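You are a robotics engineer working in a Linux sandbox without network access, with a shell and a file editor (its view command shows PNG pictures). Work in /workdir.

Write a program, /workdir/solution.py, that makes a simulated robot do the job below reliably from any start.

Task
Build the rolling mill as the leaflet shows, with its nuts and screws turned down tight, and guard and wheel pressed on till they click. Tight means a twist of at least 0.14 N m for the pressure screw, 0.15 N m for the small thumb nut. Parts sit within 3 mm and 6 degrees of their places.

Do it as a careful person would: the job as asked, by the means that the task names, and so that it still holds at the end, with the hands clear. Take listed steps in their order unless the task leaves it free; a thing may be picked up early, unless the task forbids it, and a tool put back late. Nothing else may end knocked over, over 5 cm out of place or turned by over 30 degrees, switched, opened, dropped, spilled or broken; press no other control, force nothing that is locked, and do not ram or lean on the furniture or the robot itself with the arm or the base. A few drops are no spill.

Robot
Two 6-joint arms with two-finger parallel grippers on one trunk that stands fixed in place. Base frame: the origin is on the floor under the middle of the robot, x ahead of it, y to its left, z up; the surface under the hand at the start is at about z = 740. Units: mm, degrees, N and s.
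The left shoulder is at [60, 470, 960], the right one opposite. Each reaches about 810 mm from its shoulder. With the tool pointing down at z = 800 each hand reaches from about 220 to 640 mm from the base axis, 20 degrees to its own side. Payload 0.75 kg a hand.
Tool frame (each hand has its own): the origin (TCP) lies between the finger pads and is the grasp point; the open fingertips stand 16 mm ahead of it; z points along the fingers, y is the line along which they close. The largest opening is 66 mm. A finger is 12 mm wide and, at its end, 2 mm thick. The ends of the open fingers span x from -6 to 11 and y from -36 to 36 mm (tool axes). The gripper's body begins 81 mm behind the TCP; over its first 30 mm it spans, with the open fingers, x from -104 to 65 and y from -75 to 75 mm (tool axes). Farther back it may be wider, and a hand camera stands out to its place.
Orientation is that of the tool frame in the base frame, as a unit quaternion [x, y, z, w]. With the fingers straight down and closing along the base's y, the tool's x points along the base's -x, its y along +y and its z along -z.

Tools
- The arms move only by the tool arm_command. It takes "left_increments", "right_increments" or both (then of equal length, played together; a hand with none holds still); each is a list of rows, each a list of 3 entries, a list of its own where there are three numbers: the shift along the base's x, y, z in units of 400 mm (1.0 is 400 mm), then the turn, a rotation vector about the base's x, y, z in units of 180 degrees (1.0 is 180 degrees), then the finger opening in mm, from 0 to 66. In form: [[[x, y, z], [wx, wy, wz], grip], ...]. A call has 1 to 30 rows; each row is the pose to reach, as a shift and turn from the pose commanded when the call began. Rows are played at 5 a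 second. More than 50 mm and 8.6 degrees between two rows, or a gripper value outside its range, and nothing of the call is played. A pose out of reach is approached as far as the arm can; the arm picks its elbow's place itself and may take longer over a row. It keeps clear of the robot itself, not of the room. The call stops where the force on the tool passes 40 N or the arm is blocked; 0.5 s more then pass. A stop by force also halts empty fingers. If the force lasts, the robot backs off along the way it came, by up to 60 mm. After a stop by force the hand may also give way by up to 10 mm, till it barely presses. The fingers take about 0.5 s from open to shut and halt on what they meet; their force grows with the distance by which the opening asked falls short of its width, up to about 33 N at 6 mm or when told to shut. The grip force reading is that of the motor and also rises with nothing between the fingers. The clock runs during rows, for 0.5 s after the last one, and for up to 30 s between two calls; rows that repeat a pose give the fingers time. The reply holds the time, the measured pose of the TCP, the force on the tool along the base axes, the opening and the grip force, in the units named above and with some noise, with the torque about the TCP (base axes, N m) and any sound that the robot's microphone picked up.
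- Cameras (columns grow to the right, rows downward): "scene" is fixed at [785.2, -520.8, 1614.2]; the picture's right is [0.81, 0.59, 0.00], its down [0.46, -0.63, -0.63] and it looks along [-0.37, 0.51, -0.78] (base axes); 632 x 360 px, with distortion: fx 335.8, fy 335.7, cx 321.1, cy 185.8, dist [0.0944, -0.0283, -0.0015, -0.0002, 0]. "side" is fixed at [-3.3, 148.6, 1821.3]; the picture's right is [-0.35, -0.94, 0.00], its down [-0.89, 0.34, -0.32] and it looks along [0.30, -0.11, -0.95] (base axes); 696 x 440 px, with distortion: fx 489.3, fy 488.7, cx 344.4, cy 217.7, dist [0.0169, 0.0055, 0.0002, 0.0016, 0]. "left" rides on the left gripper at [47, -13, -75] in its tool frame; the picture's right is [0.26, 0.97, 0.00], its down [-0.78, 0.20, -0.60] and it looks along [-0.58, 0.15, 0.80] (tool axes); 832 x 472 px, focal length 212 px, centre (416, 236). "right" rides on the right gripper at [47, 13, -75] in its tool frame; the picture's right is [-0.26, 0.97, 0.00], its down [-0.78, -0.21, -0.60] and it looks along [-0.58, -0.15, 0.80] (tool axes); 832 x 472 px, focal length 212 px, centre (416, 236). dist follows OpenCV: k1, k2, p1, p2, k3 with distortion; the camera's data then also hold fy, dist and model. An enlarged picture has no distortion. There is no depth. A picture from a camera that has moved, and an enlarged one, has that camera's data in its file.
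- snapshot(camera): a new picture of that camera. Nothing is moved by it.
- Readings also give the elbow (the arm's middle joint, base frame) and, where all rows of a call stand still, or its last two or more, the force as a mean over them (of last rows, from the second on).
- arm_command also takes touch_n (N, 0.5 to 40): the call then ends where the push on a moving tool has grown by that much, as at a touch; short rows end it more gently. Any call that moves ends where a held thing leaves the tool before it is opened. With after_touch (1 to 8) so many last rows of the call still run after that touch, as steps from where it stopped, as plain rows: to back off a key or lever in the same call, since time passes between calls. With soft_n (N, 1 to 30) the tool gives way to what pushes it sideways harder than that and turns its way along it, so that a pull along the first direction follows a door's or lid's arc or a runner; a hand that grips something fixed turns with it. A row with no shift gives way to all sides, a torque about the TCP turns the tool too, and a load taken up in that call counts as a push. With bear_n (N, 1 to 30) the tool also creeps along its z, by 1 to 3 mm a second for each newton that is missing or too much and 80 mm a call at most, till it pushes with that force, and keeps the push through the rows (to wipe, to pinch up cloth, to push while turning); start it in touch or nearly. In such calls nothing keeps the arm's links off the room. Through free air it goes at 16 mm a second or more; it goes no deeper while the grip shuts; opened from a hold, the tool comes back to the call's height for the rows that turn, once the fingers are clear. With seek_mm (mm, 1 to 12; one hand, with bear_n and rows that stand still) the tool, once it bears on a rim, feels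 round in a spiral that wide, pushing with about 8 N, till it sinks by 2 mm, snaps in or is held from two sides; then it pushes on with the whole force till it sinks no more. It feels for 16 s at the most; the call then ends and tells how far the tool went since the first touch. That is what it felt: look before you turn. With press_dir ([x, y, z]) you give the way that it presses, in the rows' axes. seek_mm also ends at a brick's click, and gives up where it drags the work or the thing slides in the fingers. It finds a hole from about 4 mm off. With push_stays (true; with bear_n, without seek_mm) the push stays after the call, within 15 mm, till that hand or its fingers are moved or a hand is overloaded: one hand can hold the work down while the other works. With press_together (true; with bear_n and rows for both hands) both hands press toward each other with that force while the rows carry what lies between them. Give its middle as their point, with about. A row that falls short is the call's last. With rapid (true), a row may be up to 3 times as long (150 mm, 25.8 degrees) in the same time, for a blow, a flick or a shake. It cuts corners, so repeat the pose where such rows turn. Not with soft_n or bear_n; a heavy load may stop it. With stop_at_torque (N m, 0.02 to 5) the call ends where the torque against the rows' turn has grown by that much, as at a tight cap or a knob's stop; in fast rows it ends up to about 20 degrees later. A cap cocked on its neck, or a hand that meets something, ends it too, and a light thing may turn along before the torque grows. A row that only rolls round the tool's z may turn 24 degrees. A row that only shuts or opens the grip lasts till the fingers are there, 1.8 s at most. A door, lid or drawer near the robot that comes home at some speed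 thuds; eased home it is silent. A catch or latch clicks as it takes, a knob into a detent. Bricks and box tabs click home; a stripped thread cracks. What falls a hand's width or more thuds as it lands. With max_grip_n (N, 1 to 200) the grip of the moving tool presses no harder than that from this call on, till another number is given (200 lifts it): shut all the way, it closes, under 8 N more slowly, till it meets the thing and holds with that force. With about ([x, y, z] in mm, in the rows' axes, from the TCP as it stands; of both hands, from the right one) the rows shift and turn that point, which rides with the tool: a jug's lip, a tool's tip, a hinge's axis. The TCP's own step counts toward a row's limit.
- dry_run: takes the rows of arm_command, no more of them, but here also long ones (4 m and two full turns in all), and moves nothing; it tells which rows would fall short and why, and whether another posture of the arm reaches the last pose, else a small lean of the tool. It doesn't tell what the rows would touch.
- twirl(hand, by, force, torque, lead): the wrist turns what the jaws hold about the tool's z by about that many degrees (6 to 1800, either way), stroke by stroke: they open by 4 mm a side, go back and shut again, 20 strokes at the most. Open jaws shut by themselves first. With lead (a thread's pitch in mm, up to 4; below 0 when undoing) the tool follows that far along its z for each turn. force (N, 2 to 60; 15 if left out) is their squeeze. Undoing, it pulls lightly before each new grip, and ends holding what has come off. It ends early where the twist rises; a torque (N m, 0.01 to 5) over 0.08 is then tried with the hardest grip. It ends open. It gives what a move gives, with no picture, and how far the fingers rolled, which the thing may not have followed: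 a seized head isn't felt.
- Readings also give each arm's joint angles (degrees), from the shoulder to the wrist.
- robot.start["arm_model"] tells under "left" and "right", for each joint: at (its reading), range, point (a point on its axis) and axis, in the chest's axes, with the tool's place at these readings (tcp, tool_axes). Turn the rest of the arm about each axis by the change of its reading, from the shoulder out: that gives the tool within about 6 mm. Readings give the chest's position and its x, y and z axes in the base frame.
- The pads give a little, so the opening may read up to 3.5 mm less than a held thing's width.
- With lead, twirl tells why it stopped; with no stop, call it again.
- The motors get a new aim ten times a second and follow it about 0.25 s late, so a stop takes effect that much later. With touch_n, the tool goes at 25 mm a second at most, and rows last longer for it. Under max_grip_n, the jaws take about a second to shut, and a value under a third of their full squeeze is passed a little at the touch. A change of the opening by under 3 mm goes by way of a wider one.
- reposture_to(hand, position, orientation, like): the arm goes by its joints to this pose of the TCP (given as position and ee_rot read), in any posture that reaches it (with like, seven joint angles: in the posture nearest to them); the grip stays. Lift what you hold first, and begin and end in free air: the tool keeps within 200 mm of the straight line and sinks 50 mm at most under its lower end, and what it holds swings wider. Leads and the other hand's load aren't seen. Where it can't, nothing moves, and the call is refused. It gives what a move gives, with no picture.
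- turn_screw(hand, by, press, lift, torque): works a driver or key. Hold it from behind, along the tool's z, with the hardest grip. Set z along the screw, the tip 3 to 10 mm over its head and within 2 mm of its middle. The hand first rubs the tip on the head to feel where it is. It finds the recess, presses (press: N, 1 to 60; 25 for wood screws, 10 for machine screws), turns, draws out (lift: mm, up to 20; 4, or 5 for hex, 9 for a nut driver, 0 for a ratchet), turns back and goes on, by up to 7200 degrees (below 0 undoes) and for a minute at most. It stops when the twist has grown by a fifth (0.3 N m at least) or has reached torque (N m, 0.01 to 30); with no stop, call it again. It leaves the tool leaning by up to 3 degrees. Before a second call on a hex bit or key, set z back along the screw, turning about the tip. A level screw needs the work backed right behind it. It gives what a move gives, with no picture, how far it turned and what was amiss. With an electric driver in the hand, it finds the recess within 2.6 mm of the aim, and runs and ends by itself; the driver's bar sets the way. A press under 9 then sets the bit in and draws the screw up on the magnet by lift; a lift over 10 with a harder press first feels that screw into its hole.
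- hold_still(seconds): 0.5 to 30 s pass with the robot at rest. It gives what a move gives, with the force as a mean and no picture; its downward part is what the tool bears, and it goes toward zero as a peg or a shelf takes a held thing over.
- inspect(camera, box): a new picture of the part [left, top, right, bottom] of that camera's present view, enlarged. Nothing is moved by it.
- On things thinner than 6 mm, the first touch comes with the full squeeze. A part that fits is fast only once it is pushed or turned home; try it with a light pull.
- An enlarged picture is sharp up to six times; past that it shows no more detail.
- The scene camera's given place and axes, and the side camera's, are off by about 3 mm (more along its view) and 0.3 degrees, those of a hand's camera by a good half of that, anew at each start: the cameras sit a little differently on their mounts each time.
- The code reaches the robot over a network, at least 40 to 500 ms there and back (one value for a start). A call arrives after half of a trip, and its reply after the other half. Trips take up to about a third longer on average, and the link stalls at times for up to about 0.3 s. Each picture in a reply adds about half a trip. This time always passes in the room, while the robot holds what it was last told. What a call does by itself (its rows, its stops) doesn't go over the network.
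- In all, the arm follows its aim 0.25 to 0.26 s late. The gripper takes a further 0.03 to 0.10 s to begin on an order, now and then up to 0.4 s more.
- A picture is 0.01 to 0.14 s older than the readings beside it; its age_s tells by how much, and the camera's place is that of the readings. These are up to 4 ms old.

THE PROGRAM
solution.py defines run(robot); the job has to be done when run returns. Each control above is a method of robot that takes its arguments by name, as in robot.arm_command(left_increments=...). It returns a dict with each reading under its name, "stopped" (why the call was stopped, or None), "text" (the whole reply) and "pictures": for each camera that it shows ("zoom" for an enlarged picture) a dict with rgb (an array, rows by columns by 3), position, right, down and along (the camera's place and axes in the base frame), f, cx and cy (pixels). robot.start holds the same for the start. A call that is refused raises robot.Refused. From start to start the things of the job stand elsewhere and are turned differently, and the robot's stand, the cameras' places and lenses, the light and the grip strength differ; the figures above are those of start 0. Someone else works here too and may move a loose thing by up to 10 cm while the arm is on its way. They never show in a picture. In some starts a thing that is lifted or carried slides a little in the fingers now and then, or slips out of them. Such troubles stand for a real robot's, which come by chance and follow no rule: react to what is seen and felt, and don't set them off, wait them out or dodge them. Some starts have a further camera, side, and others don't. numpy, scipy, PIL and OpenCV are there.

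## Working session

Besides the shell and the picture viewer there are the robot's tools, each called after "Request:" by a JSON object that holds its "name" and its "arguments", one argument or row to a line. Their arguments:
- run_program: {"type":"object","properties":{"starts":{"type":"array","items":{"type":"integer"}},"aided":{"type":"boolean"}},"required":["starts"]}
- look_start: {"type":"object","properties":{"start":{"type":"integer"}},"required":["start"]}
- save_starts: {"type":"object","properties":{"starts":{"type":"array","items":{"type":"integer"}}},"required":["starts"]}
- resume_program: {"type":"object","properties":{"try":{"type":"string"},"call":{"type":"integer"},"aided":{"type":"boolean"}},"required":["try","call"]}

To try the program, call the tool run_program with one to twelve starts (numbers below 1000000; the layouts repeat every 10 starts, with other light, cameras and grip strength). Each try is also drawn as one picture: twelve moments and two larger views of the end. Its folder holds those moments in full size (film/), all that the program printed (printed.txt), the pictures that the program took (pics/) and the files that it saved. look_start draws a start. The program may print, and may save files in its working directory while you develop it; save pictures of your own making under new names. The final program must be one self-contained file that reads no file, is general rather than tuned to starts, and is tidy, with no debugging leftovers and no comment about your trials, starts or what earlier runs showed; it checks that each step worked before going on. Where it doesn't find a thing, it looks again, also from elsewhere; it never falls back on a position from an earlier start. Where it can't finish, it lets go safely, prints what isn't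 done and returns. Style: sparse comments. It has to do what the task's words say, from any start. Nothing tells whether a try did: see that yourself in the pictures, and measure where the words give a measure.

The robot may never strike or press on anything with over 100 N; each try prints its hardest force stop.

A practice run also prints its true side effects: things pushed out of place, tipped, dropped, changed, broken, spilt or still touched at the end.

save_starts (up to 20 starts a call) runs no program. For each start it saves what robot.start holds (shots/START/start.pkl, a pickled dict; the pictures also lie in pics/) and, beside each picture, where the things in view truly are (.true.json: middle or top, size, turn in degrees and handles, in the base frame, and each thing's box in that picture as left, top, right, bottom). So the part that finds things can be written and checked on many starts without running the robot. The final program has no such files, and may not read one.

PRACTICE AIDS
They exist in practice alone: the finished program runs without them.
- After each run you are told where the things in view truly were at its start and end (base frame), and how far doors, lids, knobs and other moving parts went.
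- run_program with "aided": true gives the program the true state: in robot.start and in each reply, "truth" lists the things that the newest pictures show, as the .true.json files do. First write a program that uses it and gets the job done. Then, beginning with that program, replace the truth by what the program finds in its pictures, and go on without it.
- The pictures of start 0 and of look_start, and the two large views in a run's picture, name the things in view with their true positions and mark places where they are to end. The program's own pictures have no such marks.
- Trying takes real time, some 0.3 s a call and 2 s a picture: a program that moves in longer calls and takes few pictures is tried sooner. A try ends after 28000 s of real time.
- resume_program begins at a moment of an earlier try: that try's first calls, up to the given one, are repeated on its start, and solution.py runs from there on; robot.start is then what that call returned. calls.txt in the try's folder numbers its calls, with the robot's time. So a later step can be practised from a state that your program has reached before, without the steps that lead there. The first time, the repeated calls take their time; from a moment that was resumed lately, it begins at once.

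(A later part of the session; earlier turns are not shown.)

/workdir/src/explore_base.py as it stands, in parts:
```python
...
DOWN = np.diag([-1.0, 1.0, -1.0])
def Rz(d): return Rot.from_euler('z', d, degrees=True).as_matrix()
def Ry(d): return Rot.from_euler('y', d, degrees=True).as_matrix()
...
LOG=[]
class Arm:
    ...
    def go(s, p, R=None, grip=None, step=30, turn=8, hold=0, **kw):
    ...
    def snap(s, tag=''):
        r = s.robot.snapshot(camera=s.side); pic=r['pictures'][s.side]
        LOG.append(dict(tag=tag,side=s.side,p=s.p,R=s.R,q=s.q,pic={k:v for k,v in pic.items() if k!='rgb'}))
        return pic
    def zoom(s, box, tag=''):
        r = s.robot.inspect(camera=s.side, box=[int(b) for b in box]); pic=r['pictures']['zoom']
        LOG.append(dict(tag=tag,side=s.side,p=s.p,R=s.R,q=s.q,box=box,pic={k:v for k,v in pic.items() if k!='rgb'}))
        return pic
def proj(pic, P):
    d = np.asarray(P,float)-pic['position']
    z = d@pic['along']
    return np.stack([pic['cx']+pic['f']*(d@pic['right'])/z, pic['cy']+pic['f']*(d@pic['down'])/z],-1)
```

Request:
{"name": "run_program", "arguments": {
  "starts": [0]
}}

```text
start 0: the program ran to its end; ended at 30 s after 22 calls; force stops 0; side effects: none; picture: runs/004_start0/film.png
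truly, at the start (base frame, mm): mill frame middle [461.0, 80.0, 810.0], turned 145.0 degrees; long roller middle [509.0, 310.0, 773.0], turned 0.0 degrees; short roller middle [572.0, 324.0, 773.0], turned 0.0 degrees; half bearing middle [308.0, 93.0, 748.0], turned 89.0 degrees; double bearing middle [305.0, 309.0, 756.0], turned 80.0 degrees; half bearing middle [443.0, 380.0, 757.0], turned -90.0 degrees; feed table middle [491.0, -158.0, 782.0], turned -84.0 degrees; cheek yoke middle [440.0, -267.0, 766.0], turned -90.0 degrees; half bearing middle [329.0, 247.0, 753.0], turned 180.0 degrees; double bearing middle [334.0, 489.0, 756.0], turned -56.0 degrees; half bearing middle [371.0, 380.0, 757.0], turned -90.0 degrees; feed table middle [438.0, -407.0, 773.0], turned 33.0 degrees; cheek yoke middle [440.0, -319.0, 766.0], turned -90.0 degrees; pressure screw middle [313.0, -259.0, 770.0], turned 175.0 degrees; small thumb nut middle [382.0, -188.0, 756.0], turned 75.0 degrees; small thumb nut middle [364.0, -448.0, 747.0], turned 85.0 degrees
truly, at the end (base frame, mm): mill frame middle [461.0, 80.0, 810.0], turned 145.0 degrees; long roller middle [509.0, 310.0, 773.0], turned 0.0 degrees; short roller middle [572.0, 324.0, 773.0], turned 0.0 degrees; half bearing middle [308.0, 93.0, 748.0], turned 89.0 degrees; double bearing middle [305.0, 309.0, 756.0], turned 80.0 degrees; half bearing middle [443.0, 380.0, 757.0], turned -90.0 degrees; feed table middle [491.0, -158.0, 782.0], turned -84.0 degrees; cheek yoke middle [440.0, -267.0, 766.0], turned -90.0 degrees; half bearing middle [329.0, 247.0, 753.0], turned 180.0 degrees; double bearing middle [334.0, 489.0, 756.0], turned -56.0 degrees; half bearing middle [371.0, 380.0, 757.0], turned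 -90.0 degrees; feed table middle [438.0, -407.0, 773.0], turned 33.0 degrees; cheek yoke middle [440.0, -319.0, 766.0], turned -90.0 degrees; pressure screw middle [313.0, -259.0, 770.0], turned 175.0 degrees; small thumb nut middle [382.0, -188.0, 756.0], turned 75.0 degrees; small thumb nut middle [364.0, -448.0, 747.0], turned 85.0 degrees
w', 'right_position', 'right_ee_rot', 'right_ft_force', 'right_torque', 'right_finger_gap', 'right_gripper_force', 'right_joint angles', 'right_elbow', "right joints allow a turn about the tool's z of", 'chest position', 'chest axes', 'pictures'])
left t 3.4 cmd [420.  80. 960.] err [-2.9  1.4  1. ] [ 0.1  0.  -0.1] f [-16.4  16.2  -6.2] q [47.5 36.9  0.  53.7  0.  89.4 47.3] stop None []
clock: 3.4
left_position: [417.1, 81.4, 961.0]
left_ee_rot: [0.001, 1.0, 0.001, 0.0]
left_ft_force: [-16.4, 16.2, -6.2]
left_torque: [-0.21, -0.25, 0.06]
left_finger_gap: 65.9
left_gripper_force: 0.0
left_joint angles: [47.5, 36.9, 0.0, 53.7, 0.0, 89.4, 47.3]
left_elbow: [214.1, 302.0, 1163.9]
right_position: [299.9, -329.3, 1050.0]
right_ee_rot: [0.002, 1.0, -0.001, -0.006]
right_ft_force: [7.7, 6.6, 4.6]
right_torque: [-0.25, 0.25, -0.08]
right_finger_gap: 65.9
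right_gripper_force: 0.1
right_joint angles: [30.2, -14.8, 0.0, 107.8, 0.3, 87.7, 30.3]
right_elbow: [44.1, -479.8, 1265.0]
left joints allow a turn about the tool's z of: [220.0, -120.0]
chest position: [0.1, 0.1, 960.1]
chest axes: [[1.0, 0.0, 0.0], [0.0, 1.0, 0.0], [0.0, 0.0, 1.0]]
left t 4.8 cmd [470.  80. 960.] err [-1.8 -1.   0.7] [ 0.  -0.1  0.2] f [-21.7  19.   -6.9] q [ 43.8  51.    0.   27.9   0.  101.   43.9] stop None []
left t 7.3 cmd [470.  80. 960.] err [-1.3 -0.9  0.9] [-0.4  0.9  0.3] f [-21.7  20.6  -6.5] q [ 43.4  52.2   0.   25.6   0.9 102.6 -11.1] stop None []
left t 10.7 cmd [470.  80. 960.] err [ 0.7  1.1 -8.9] [ 0.8  0.2 -0.2] f [-5.   4.8 -3. ] q [ 43.6  52.    0.   27.8  -0.3 101.   78.3] stop None []
left t 16.0 cmd [470.  80. 960.] err [-0.6 -0.2  0.4] [0.4 2.  0.3] f [-11.5  10.2  -1.8] q [ 43.3  57.    0.   16.2   1.1 108.4 -81.2] stop None []
left t 20.2 cmd [400. 330. 900.] err [-1.6 -2.  -3.9] [-0.2  1.  -0.6] f [13.8 -6.7 -1.7] q [ 22.5   9.9   0.  110.    0.7  61.1  21.5] stop None []
left t 22.2 cmd [540. 310. 880.] err [-5.  -1.2  3.1] [-0.7 -0.2 -0.2] f [-16.8   6.1  -2. ] q [18.5 33.6  0.  74.7  0.7 71.3 18.1] stop None []
left t 25.0 cmd [ 330.  300. 1000.] err [ 4.1 -1.1 -0.6] [-0.3  0.3  0. ] f [11.  -7.3  1.8] q [ 31.7  -5.4   0.  107.9   0.5  77.7  31.5] stop None []
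right t 27.1 cmd [ 400. -250.  900.] err [-4.6 -5.9  3.2] [ 0.1  0.5 -0.2] f [-9.  -6.5 -0.2] q [ 32.4  14.    0.  102.5   0.4  63.8  32.3] stop None []
right t 29.2 cmd [ 520. -300.  900.] err [-4.7 -1.2  1.7] [ 0.5  0.2 -0.2] f [-15.7  -6.   -2.5] q [20.2 29.5  0.  78.   0.5 72.6 20.2] stop None []
taken
```

```bash
cd /workdir; d=$(ls -d runs/* | tail -1); ls $d $d/pics | tr '\n' ' '; cat $d/printed.txt
```

```text
runs/004_start0: calls.txt film film.png log.pkl pics printed.txt solution.py  runs/004_start0/pics: 000_left.json 000_left.png 000_right.json 000_right.png 000_scene.json 000_scene.png 000_side.json 000_side.png 003_left.json 003_left.png 005_left.json 005_left.png 008_left.json 008_left.png 011_left.json 011_left.png 014_left.json 014_left.png 016_left.json 016_left.png 019_left.json 019_left.png 022_right.json 022_right.png 025_right.json 025_right.png 026_scene.json 026_scene.png 027_side.json 027_side.png right t 1.9 cmd [ 300. -330. 1050.] err [0.3 1.8 0.5] [-0.1  0.7 -0.2] f [8.6 6.2 5.8] q [ 30.3 -14.7   0.  107.6   0.3  87.8  30.4] stop None []
clock: 1.9
left_position: [328.9, 132.1, 998.8]
left_ee_rot: [0.0, 1.0, 0.006, -0.004]
left_ft_force: [-4.3, 5.6, -3.8]
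left_torque: [-0.27, -0.23, 0.03]
left_finger_gap: 65.9
left_gripper_force: 0.0
left_joint angles: [51.5, 15.3, 0.0, 81.3, -0.1, 84.2, 51.4]
left_elbow: [144.8, 363.0, 1233.9]
right_position: [300.3, -328.2, 1050.5]
right_ee_rot: [0.002, 1.0, -0.001, -0.006]
right_ft_force: [8.6, 6.2, 5.8]
right_torque: [-0.28, 0.23, -0.05]
right_finger_gap: 65.9
right_gripper_force: 0.1
right_joint angles: [30.3, -14.7, 0.0, 107.6, 0.3, 87.8, 30.4]
right_elbow: [43.9, -479.0, 1265.0]
right joints allow a turn about the tool's z of: [140.0, -200.0]
chest position: [0.1, 0.1, 960.1]
chest axes: [[1.0, 0.0, 0.0], [0.0, 1.0, 0.0], [0.0, 0.0, 1.0]]
dict_keys(['stopped', 'text', 'clock', 'left_position', 'left_ee_rot', 'left_ft_force', 'left_torque', 'left_finger_gap', 'left_gripper_force', 'left_joint angles', 'left_elbow', 'right_position', 'right_ee_rot', 'right_ft_force', 'right_torque', 'right_finger_gap', 'right_gripper_force', 'right_joint angles', 'right_elbow', "right joints allow a turn about the tool's z of", 'chest position', 'chest axes', 'pictures'])
left t 3.4 cmd [420.  80. 960.] err [-2.9  1.4  1. ] [ 0.1  0.  -0.1] f [-16.4  16.2  -6.2] q [47.5 36.9  0.  53.7  0.  89.4 47.3] stop None []
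clock: 3.4
left_position: [417.1, 81.4, 961.0]
left_ee_rot: [0.001, 1.0, 0.001, 0.0]
left_ft_force: [-16.4, 16.2, -6.2]
left_torque: [-0.21, -0.25, 0.06]
left_finger_gap: 65.9
left_gripper_force: 0.0
left_joint angles: [47.5, 36.9, 0.0, 53.7, 0.0, 89.4, 47.3]
left_elbow: [214.1, 302.0, 1163.9]
right_position: [299.9, -329.3, 1050.0]
right_ee_rot: [0.002, 1.0, -0.001, -0.006]
right_ft_force: [7.7, 6.6, 4.6]
right_torque: [-0.25, 0.25, -0.08]
right_finger_gap: 65.9
right_gripper_force: 0.1
right_joint angles: [30.2, -14.8, 0.0, 107.8, 0.3, 87.7, 30.3]
right_elbow: [44.1, -479.8, 1265.0]
left joints allow a turn about the tool's z of: [220.0, -120.0]
chest position: [0.1, 0.1, 960.1]
chest axes: [[1.0, 0.0, 0.0], [0.0, 1.0, 0.0], [0.0, 0.0, 1.0]]
left t 4.8 cmd [470.  80. 960.] err [-1.8 -1.   0.7] [ 0.  -0.1  0.2] f [-21.7  19.   -6.9] q [ 43.8  51.    0.   27.9   0.  101.   43.9] stop None []
left t 7.3 cmd [470.  80. 960.] err [-1.3 -0.9  0.9] [-0.4  0.9  0.3] f [-21.7  20.6  -6.5] q [ 43.4  52.2   0.   25.6   0.9 102.6 -11.1] stop None []
left t 10.7 cmd [470.  80. 960.] err [ 0.7  1.1 -8.9] [ 0.8  0.2 -0.2] f [-5.   4.8 -3. ] q [ 43.6  52.    0.   27.8  -0.3 101.   78.3] stop None []
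left t 16.0 cmd [470.  80. 960.] err [-0.6 -0.2  0.4] [0.4 2.  0.3] f [-11.5  10.2  -1.8] q [ 43.3  57.    0.   16.2   1.1 108.4 -81.2] stop None []
left t 20.2 cmd [400. 330. 900.] err [-1.6 -2.  -3.9] [-0.2  1.  -0.6] f [13.8 -6.7 -1.7] q [ 22.5   9.9   0.  110.    0.7  61.1  21.5] stop None []
left t 22.2 cmd [540. 310. 880.] err [-5.  -1.2  3.1] [-0.7 -0.2 -0.2] f [-16.8   6.1  -2. ] q [18.5 33.6  0.  74.7  0.7 71.3 18.1] stop None []
left t 25.0 cmd [ 330.  300. 1000.] err [ 4.1 -1.1 -0.6] [-0.3  0.3  0. ] f [11.  -7.3  1.8] q [ 31.7  -5.4   0.  107.9   0.5  77.7  31.5] stop None []
right t 27.1 cmd [ 400. -250.  900.] err [-4.6 -5.9  3.2] [ 0.1  0.5 -0.2] f [-9.  -6.5 -0.2] q [ 32.4  14.    0.  102.5   0.4  63.8  32.3] stop None []
right t 29.2 cmd [ 520. -300.  900.] err [-4.7 -1.2  1.7] [ 0.5  0.2 -0.2] f [-15.7  -6.   -2.5] q [20.2 29.5  0.  78.   0.5 72.6 20.2] stop None []
taken
```

View /workdir/runs/004_start0/pics/008_left.png

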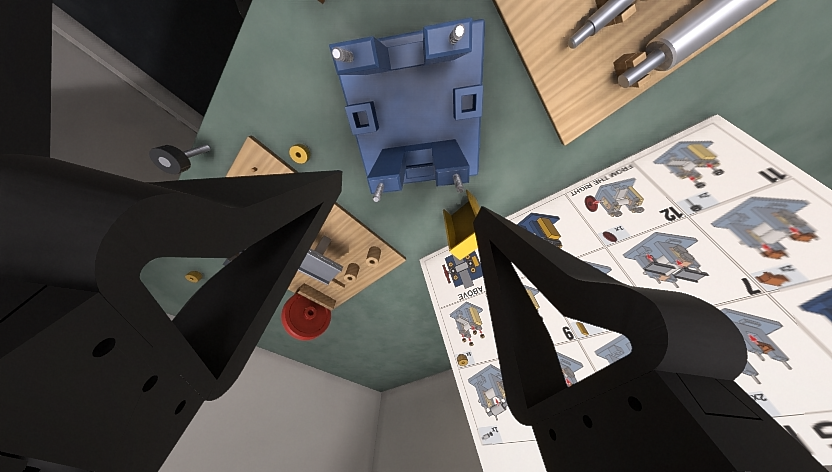

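View /workdir/runs/004_start0/pics/016_left.png

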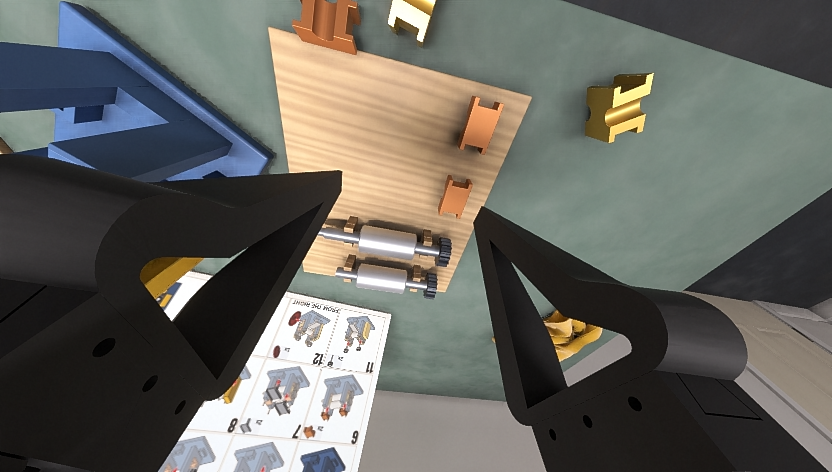

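View /workdir/runs/004_start0/pics/019_left.png

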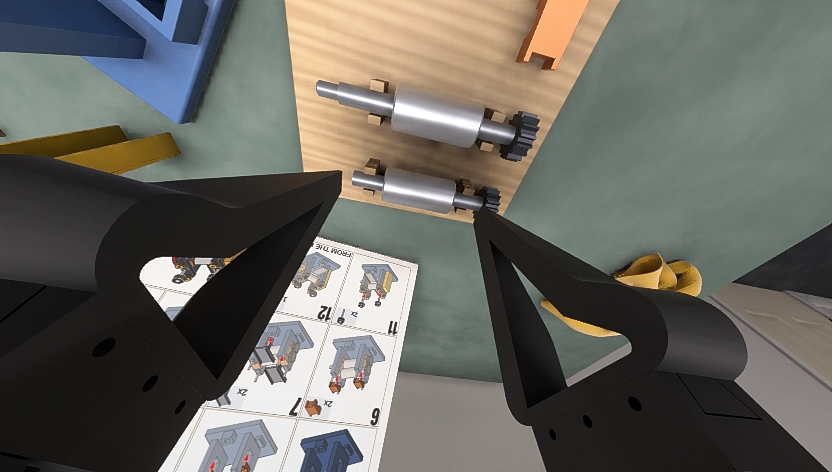

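View /workdir/runs/004_start0/pics/025_right.png

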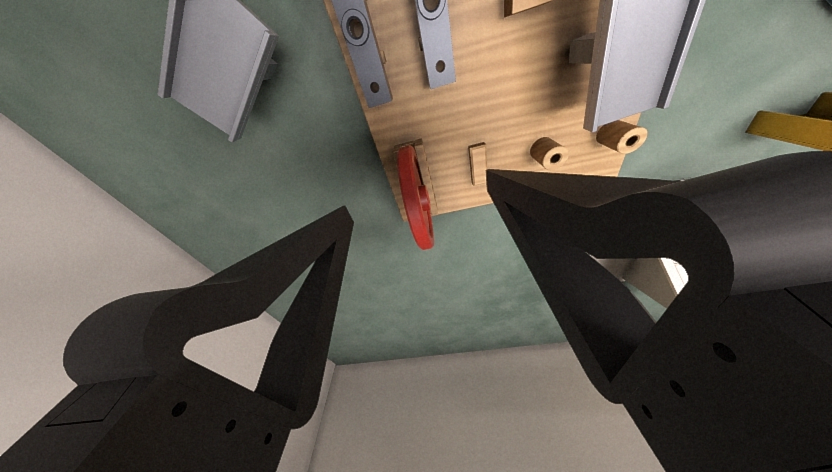

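View /workdir/runs/004_start0/pics/027_side.png

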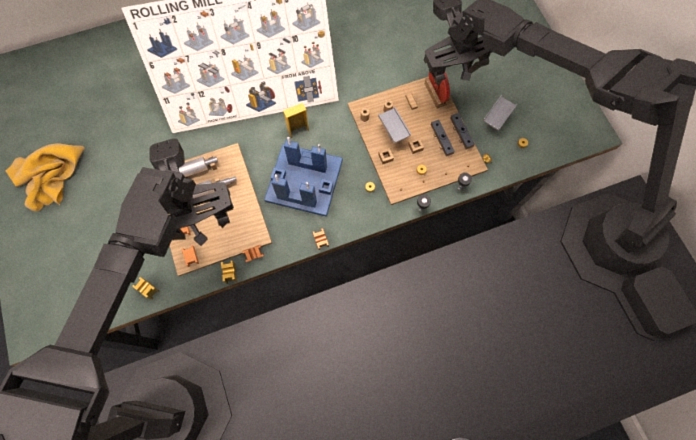

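```bash
cd /workdir
cat >> src/explore_base.py <<'EOF'
def fk(q, s):
    S=np.array([60,-470*s,960.]); A=Rz(s*q[0])
    w=S+A@(Ry(q[1])@np.array([60,0,300.])+Ry(q[1]+q[3])@np.array([0,0,300.]))
    R=A@Ry(q[1]+q[3])@Rz(s*q[4])@Ry(q[5])@Rz(s*q[6])
    return w+200*R[:,2],R
def ik(p,R,s,far=588):
    w=np.asarray(p)-200*R[:,2]-np.array([60,-470*s,960.])
    d=np.linalg.norm(w); a=np.hypot(60,300)
    if d>far or d<200: return None
    th=np.degrees(np.arctan2(w[1],w[0])); lean=np.degrees(np.arctan2(np.hypot(w[0],w[1]),w[2]))
    up=lean-np.degrees(np.arccos((a*a+d*d-9e4)/(2*a*d))); fo=lean+np.degrees(np.arccos((9e4+d*d-a*a)/(600*d)))
    q2=up-11.31
    M=(Rz(th)@Ry(fo)).T@R
    e=Rot.from_matrix(M).as_euler('ZYZ',degrees=True)
    q=np.array([s*th,q2,0,fo-q2,s*e[0],e[1],s*e[2]])
    if q2>68 or abs(q[4])>100 or q[5]>122 or q[5]<12 or abs(q[6])>170: return None
    return q
def cam_pose(side,target,dist,az,tilt,roll=0):
    R=Rz(az)@Ry(-tilt)@DOWN@Rz(roll)
    c=np.array([47,13 if side=='right' else -13,-75.])
    d=R@np.array([-0.09,0,1.]); d/=np.linalg.norm(d)
    return np.asarray(target)-dist*d-R@c,R
def shoot(A,target,dist,az,tilt,rad,tag,roll=0,safe=None):
    s=1 if A.side=='right' else -1
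    p,R=cam_pose(A.side,target,dist,az,tilt,roll)
    if ik(p,R,s) is None:
        print('unreach',tag,az,tilt); return
    if safe:
        A.go([A.cp[0],A.cp[1],max(safe,A.cp[2])]) if A.cp[2]<safe else None
        A.go([p[0],p[1],max(safe,p[2])],R)
    A.go(p,R,hold=1)
    pic=A.snap(tag)
    u,v=proj(pic,target); h=rad*212/((np.asarray(target)-pic['position'])@pic['along'])*1.25
    h=max(h,40); top=max(0,v-h)
    A.zoom([max(0,u-h*1.763),top,min(832,u+h*1.763),top+2*h],tag)
EOF
cat src/explore_base.py - > solution.py <<'EOF'
def run(robot):
    L, R = Arm(robot,'left'), Arm(robot,'right')
    print(fk(L.q,-1),L.p,L.R, ik(L.p,L.R,-1))
    R.go([300,-380,1050],DOWN)
    F=[461,80,800]
    for az,t,d,ro in [(-45,8,250,0),(-45,25,250,0),(-45,45,260,0),(-10,30,260,0),(10,45,270,0),(-80,30,260,0),(-100,45,270,0),(-45,15,260,90),(-45,15,260,-90)]:
        shoot(L,F,d,az,t,100,'frame',ro)
    L.go([380,250,980],DOWN)
    for tag,T,rad in [('half',[308,93,748],40),('double',[334,489,756],40),('half2',[443,380,757],40)]:
        for az,t in [(0,0),(-50,25),(40,25)]:
            shoot(L,T,175,az,t,rad,tag,safe=900)
    for az,t in [(0,0),(-50,30),(50,30)]:
        shoot(L,[540,315,773],190,az,t,70,'rollers',safe=900)
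    L.go([330,350,1000],DOWN)
    for az,t,d,ro in [(50,30,270,0),(50,50,280,0),(90,40,280,0),(20,45,280,0)]:
        shoot(R,F,d,az,t,100,'frame',ro)
    R.go([380,-250,980],DOWN)
    for tag,T,rad,d in [('yoke',[440,-293,766],55,170),('table',[438,-407,773],55,190),('screw',[313,-259,770],45,190),('nut',[382,-188,756],25,170),('wheel',[572,-325,790],55,210)]:
        for az,t in [(10,0),(-35,35),(65,35)]:
            shoot(R,T,d,az,t,rad,tag,safe=900)
    pickle.dump(LOG,open('log.pkl','wb'))
EOF
```

```text
(no output)
```

Request:
{"name": "run_program", "arguments": {
  "starts": [0]
}}

```text
start 0: the program ran to its end; ended at 193 s after 168 calls; force stops 0; side effects: none; picture: runs/005_start0/film.png
truly, at the start (base frame, mm): mill frame middle [461.0, 80.0, 810.0], turned 145.0 degrees; long roller middle [509.0, 310.0, 773.0], turned 0.0 degrees; short roller middle [572.0, 324.0, 773.0], turned 0.0 degrees; half bearing middle [308.0, 93.0, 748.0], turned 89.0 degrees; double bearing middle [305.0, 309.0, 756.0], turned 80.0 degrees; half bearing middle [443.0, 380.0, 757.0], turned -90.0 degrees; feed table middle [491.0, -158.0, 782.0], turned -84.0 degrees; cheek yoke middle [440.0, -267.0, 766.0], turned -90.0 degrees; half bearing middle [329.0, 247.0, 753.0], turned 180.0 degrees; double bearing middle [334.0, 489.0, 756.0], turned -56.0 degrees; half bearing middle [371.0, 380.0, 757.0], turned -90.0 degrees; feed table middle [438.0, -407.0, 773.0], turned 33.0 degrees; cheek yoke middle [440.0, -319.0, 766.0], turned -90.0 degrees; pressure screw middle [313.0, -259.0, 770.0], turned 175.0 degrees; small thumb nut middle [382.0, -188.0, 756.0], turned 75.0 degrees; small thumb nut middle [364.0, -448.0, 747.0],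 turned 85.0 degrees
truly, at the end (base frame, mm): mill frame middle [461.0, 80.0, 810.0], turned 145.0 degrees; long roller middle [509.0, 310.0, 773.0], turned 0.0 degrees; short roller middle [572.0, 324.0, 773.0], turned 0.0 degrees; half bearing middle [308.0, 93.0, 748.0], turned 89.0 degrees; double bearing middle [305.0, 309.0, 756.0], turned 80.0 degrees; half bearing middle [443.0, 380.0, 757.0], turned -90.0 degrees; feed table middle [491.0, -158.0, 782.0], turned -84.0 degrees; cheek yoke middle [440.0, -267.0, 766.0], turned -90.0 degrees; half bearing middle [329.0, 247.0, 753.0], turned 180.0 degrees; double bearing middle [334.0, 489.0, 756.0], turned -56.0 degrees; half bearing middle [371.0, 380.0, 757.0], turned -90.0 degrees; feed table middle [438.0, -407.0, 773.0], turned 33.0 degrees; cheek yoke middle [440.0, -319.0, 766.0], turned -90.0 degrees; pressure screw middle [313.0, -259.0, 770.0], turned 175.0 degrees; small thumb nut middle [382.0, -188.0, 756.0], turned 75.0 degrees; small thumb nut middle [364.0, -448.0, 747.0], turned 85.0 degrees
-94.9] stop None []
right t 161.5 cmd [ 307.5 -301.6  900. ] err [-5.6 -2.3 -3. ] [0.6 2.  0.3] f [-1.3  1.8 -9.5] q [ 16.9 -13.3   0.  146.2  51.   34.8 -87.7] stop None []
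right t 164.1 cmd [ 415.5 -195.3  900. ] err [-3.5 -4.   0.9] [ 0.5 -0.1  0.2] f [-10.7  -9.   -1.8] q [37.5 21.7  0.  91.1  0.3 66.9 27.1] stop None []
right t 165.5 cmd [ 415.5 -195.3  850.3] err [-0.7 -1.9  5.5] [ 0.6 -0.3  0.1] f [2.7 3.4 5.1] q [37.4 25.9  0.  93.6  0.3 59.9 27.1] stop None []
right t 167.4 cmd [ 415.5 -195.3  900. ] err [ -5.5  -5.2 -14.9] [-0.8  1.5  0.2] f [-1.  -0.9 -7.4] q [37.5 23.8  0.  91.   0.3 67.  27.1] stop None []
right t 169.8 cmd [ 351.5 -182.5  900. ] err [-1.6 -3.   3.5] [-0.  -0.4  0.6] f [-1.7 -6.8  1.2] q [ 60.9  17.5   0.  105.1 -38.8  66.5 114.1] stop None []
right t 171.2 cmd [ 351.5 -182.5  851.5] err [-0.6 -1.9  6.1] [-0.  -0.7  0.4] f [2.4 2.3 5.4] q [ 61.   22.9   0.  107.2 -41.5  61.  120. ] stop None []
right t 173.0 cmd [ 351.5 -182.5  900. ] err [ -3.   -6.3 -11.8] [-1.9  0.3  0.6] f [-0.4 -1.5 -7.3] q [ 61.   19.5   0.  105.7 -39.4  66.3 114.9] stop None []
right t 176.3 cmd [ 381.9 -218.9  900. ] err [-5.8 -2.6  2. ] [0.6 0.8 0.3] f [-9.4 -3.7  0.8] q [ 27.9   3.    0.  126.6  46.1  29.9 -73.7] stop None []
right t 177.7 cmd [ 381.9 -218.9  851.5] err [-0.2 -0.1  6.5] [0.9 0.4 0.7] f [2.5 0.6 4.9] q [ 27.6  10.2   0.  128.2  61.3  24.7 -91.1] stop None []
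right t 179.4 cmd [ 381.9 -218.9  900. ] err [ -5.8  -3.5 -10. ] [-0.1  2.3  0.5] f [-2.5  0.3 -8.9] q [ 27.6   4.9   0.  126.5  46.7  30.  -74.6] stop None []
right t 181.9 cmd [ 602.  -332.9  924.2] err [-2.8  0.3 -0.1] [ 1.  -0.   0.3] f [-22.2  -5.3  -3.6] q [13.9 45.4  0.  45.4  1.  89.   3.5] stop None []
right t 183.1 cmd [ 602.  -332.9  924.2] err [-3.1 -0.2 -1.4] [0.9 0.4 0.2] f [-23.6  -5.1  -4.7] q [13.9 45.8  0.  45.   0.9 89.4  3.7] stop None []
right t 186.0 cmd [ 520.4 -304.8  916.1] err [ -1.2  -1.1 -12. ] [-0.4  1.   0.6] f [11.7  7.2 -3.1] q [ 32.   22.8   0.   96.  -40.1  54.3  88.2] stop None []
right t 187.1 cmd [ 520.4 -304.8  916.1] err [ -1.4  -1.4 -11.8] [-0.7  0.9  0.7] f [12.1  6.9 -4.5] q [ 32.1  22.7   0.   96.2 -40.4  54.3  88.3] stop None []
right t 191.1 cmd [ 561.  -379.3  916.1] err [-4.7  0.1  0.2] [0.8 1.  0.1] f [-13.2   1.5  -0.4] q [ -2.   24.8   0.   90.5  39.7  57.5 -86.5] stop None []
right t 192.2 cmd [ 561.  -379.3  916.1] err [-4.7 -0.1  0.1] [0.9 1.1 0.1] f [-13.6   2.1   0.2] q [ -2.   24.9   0.   90.3  39.7  57.7 -86.7] stop None []
```

```bash
cd /workdir; d=$(ls -d runs/* | tail -1); echo $d; ls $d/pics | grep png | tr '\n' ' '; grep -a unreach $d/printed.txt; head -12 $d/printed.txt
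```

```text
runs/005_start0
000_left.png 000_right.png 000_scene.png 000_side.png 003_left.png 004_zoom.png 007_left.png 008_zoom.png 010_left.png 011_zoom.png 013_left.png 015_zoom.png 017_left.png 018_zoom.png 021_left.png 022_zoom.png 024_left.png 025_zoom.png 028_left.png 029_zoom.png 034_left.png 035_zoom.png 040_left.png 041_zoom.png 046_left.png 047_zoom.png 052_left.png 053_zoom.png 058_left.png 059_zoom.png 064_left.png 065_zoom.png 070_left.png 071_zoom.png 076_left.png 077_zoom.png 082_left.png 083_zoom.png 088_left.png 089_zoom.png 094_left.png 095_zoom.png 100_left.png 101_zoom.png 105_right.png 106_zoom.png 108_right.png 109_zoom.png 112_right.png 113_zoom.png 118_right.png 119_zoom.png 123_right.png 124_zoom.png 129_right.png 131_zoom.png 135_right.png 136_zoom.png 141_right.png 142_zoom.png 147_right.png 148_zoom.png 152_right.png 153_zoom.png 158_right.png 159_zoom.png 163_right.png 164_zoom.png 169_right.png 170_zoom.png 175_right.png 176_zoom.png 180_right.png 181_zoom.png 186_right.png 187_zoom.png 190_right.png 191_zoom.png 195_right.png 196_zoom.png unreach frame -45 45
unreach frame 50 50
(array([329.53615196, 131.70427931, 998.54884836]), array([[-0.99997855,  0.00197157, -0.00624673],
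       [ 0.00190502,  0.99994156,  0.01064153],
       [ 0.00626734,  0.0106294 , -0.99992387]])) [329.1 131.8 998.5] [[-9.99968001e-01  3.99983601e-05 -7.99967201e-03]
 [-3.99983601e-05  9.99950002e-01  9.99959002e-03]
 [ 7.99967201e-03  9.99959002e-03 -9.99918003e-01]] [5.14904390e+01 1.52558777e+01 0.00000000e+00 8.14739885e+01
 1.93460704e-03 8.40038652e+01 5.14902246e+01]
right t 2.3 cmd [ 300. -380. 1050.] err [0.6 2.1 1.9] [ 0.1  0.5 -0.1] f [9.  4.6 6. ] q [ 20.7 -18.9   0.  111.1   0.3  88.2  20.8] stop None []
left t 4.4 cmd [470.3  89.1 975.7] err [-1.4 -0.1  1.4] [-0.5  0.6 -0.2] f [-20.1  16.7  -7.6] q [42.6 38.1  0.  49.   1.2 85.1 -2.7] stop None []
left t 6.6 cmd [434.  125.4 968.1] err [ -0.4  -2.1 -13.2] [ 0.6  2.1 -0.4] f [ 12.2 -13.4   1. ] q [42.  17.2  0.  90.3  3.  49.5 -4.7] stop None []
unreach frame -45 45
left t 9.1 cmd [392.9 105.2 971.2] err [-0.7  2.3 -8.4] [ 0.7  0.7 -0.5] f [-2.9  7.4 -5.9] q [ 55.7  15.    0.   93.8 -26.   53.   57.4] stop None []
left t 11.5 cmd [339.6  71.8 953.2] err [-0.1  3.5  1.3] [ 0.1 -0.3 -0.8] f [-2.7 15.6 -1.7] q [ 71.5  21.7   0.   92.3 -49.6  67.1 101.5] stop None []
```

```bash
cd /workdir; cat > tools/mont.py <<'EOF'
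import sys, cv2, numpy as np, glob, os
def mont(files, out, cols=2, w=832, gamma=1.0):
    ims=[]
    for f in files:
        im=cv2.imread(f) if isinstance(f,str) else f
        im=cv2.resize(im,(w,int(im.shape[0]*w/im.shape[1])),interpolation=cv2.INTER_AREA if w<im.shape[1] else cv2.INTER_CUBIC)
        if gamma!=1: im=((im/255.)**gamma*255).astype(np.uint8)
        if isinstance(f,str): cv2.putText(im,os.path.basename(f)[:-4],(4,14),0,0.5,(0,255,255),1)
        ims.append(im)
    h=max(i.shape[0] for i in ims); rows=-(-len(ims)//cols)
    M=np.zeros((rows*h,cols*w,3),np.uint8)
    for k,i in enumerate(ims): M[k//cols*h:k//cols*h+i.shape[0],k%cols*w:k%cols*w+w]=i
    cv2.imwrite(out,M)
if __name__=='__main__':
    run,cols,w=sys.argv[1],int(sys.argv[2]),int(sys.argv[3])
    d=glob.glob(f'/workdir/runs/{int(run):03d}_*')[0]
    fs=[glob.glob(f'{d}/pics/{int(n):03d}_*.png')[0] for n in sys.argv[4:]]
    mont(fs,'/workdir/pics/m.png',cols,w,float(os.environ.get('G',1)))
EOF
G=0.8 python3 tools/mont.py 5 2 832 4 8 11 15 22 106
```

```text
(no output)
```

View /workdir/pics/m.png

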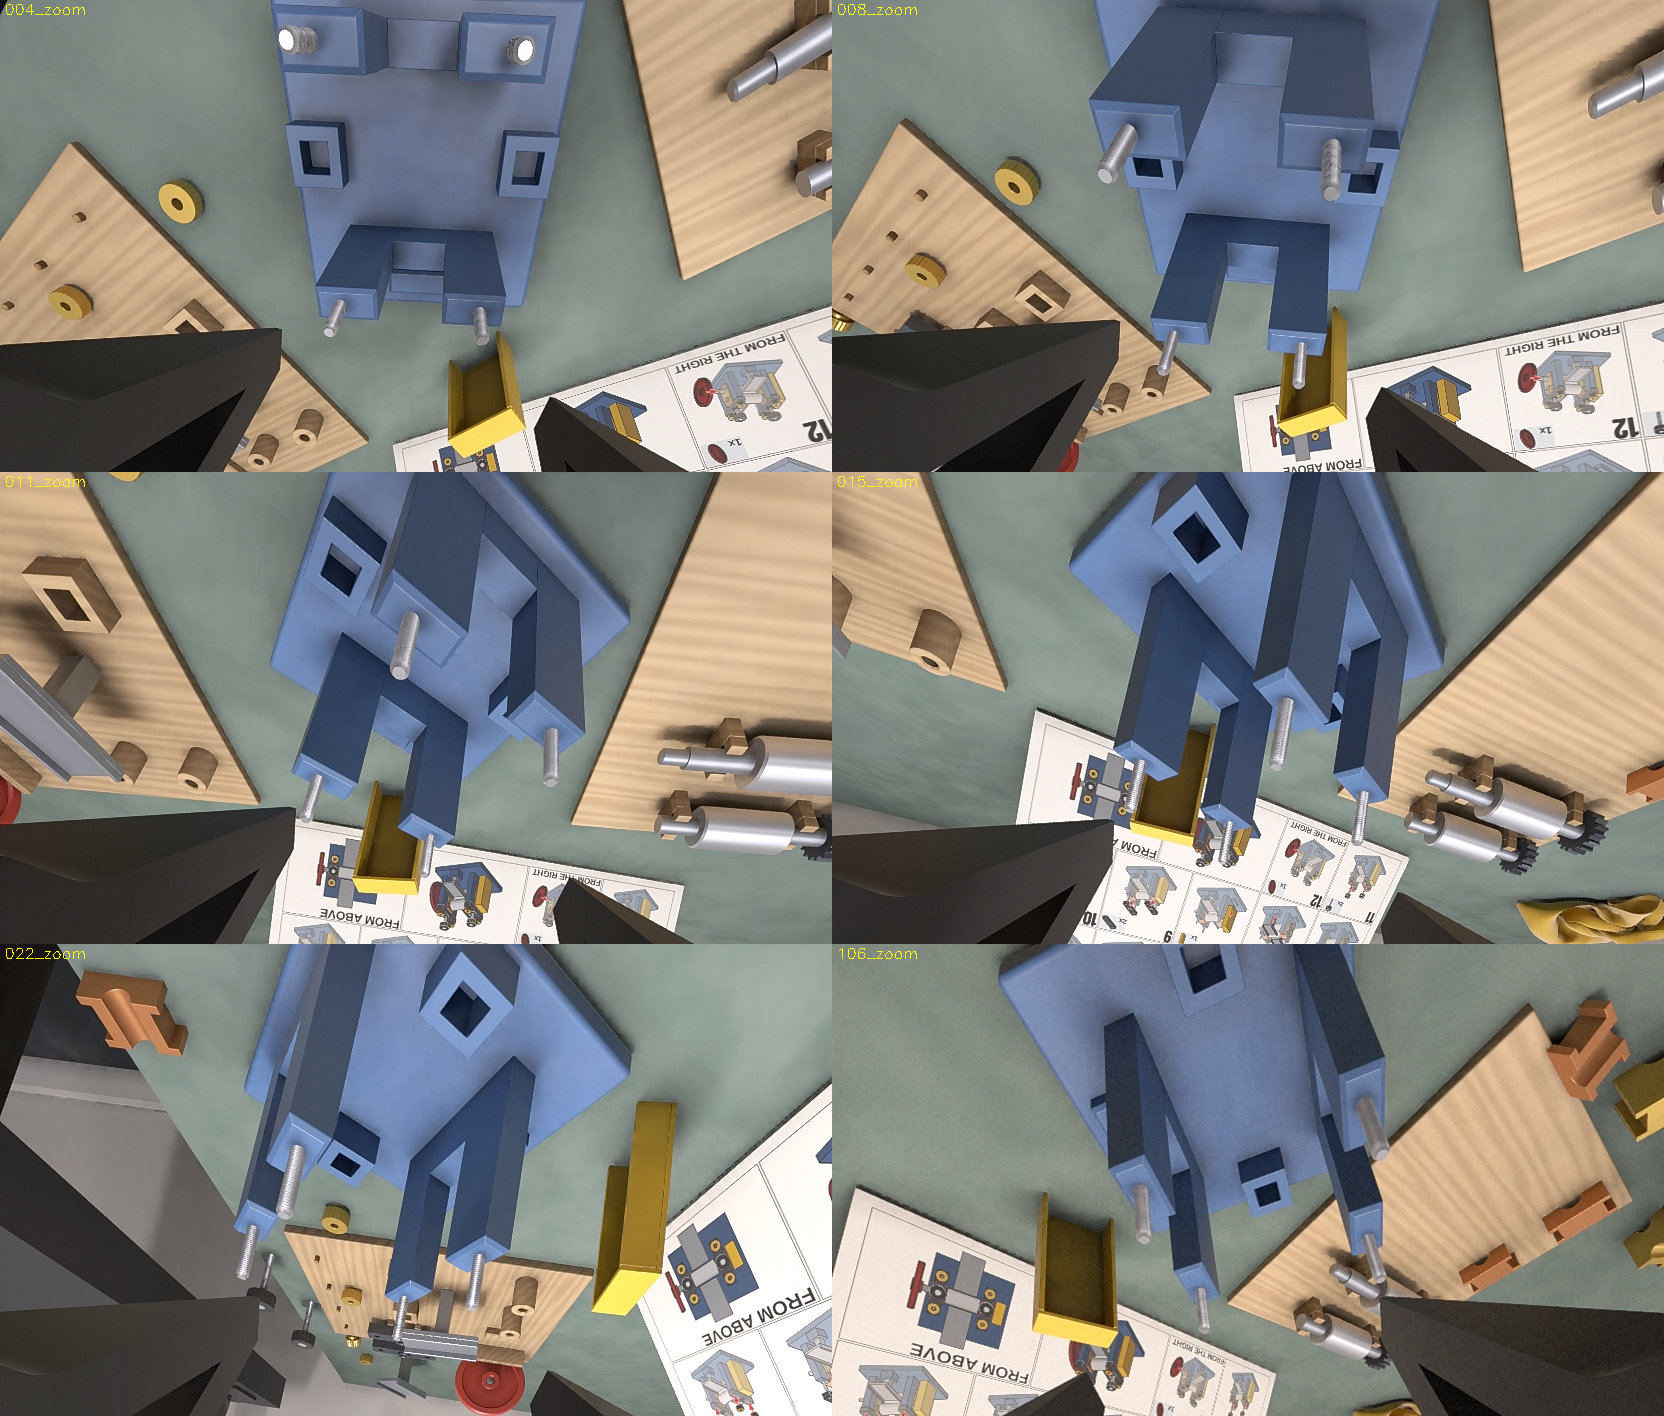

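```bash
cd /workdir; G=0.8 python3 tools/mont.py 5 3 600 35 41 47 53 59 65 71 77 83 89 95 101; cp pics/m.png pics/m1.png; G=0.7 python3 tools/mont.py 5 3 600 119 124 131 136 142 148 153 159 164 170 176 181 187 191 196
```

```text
(no output)
```

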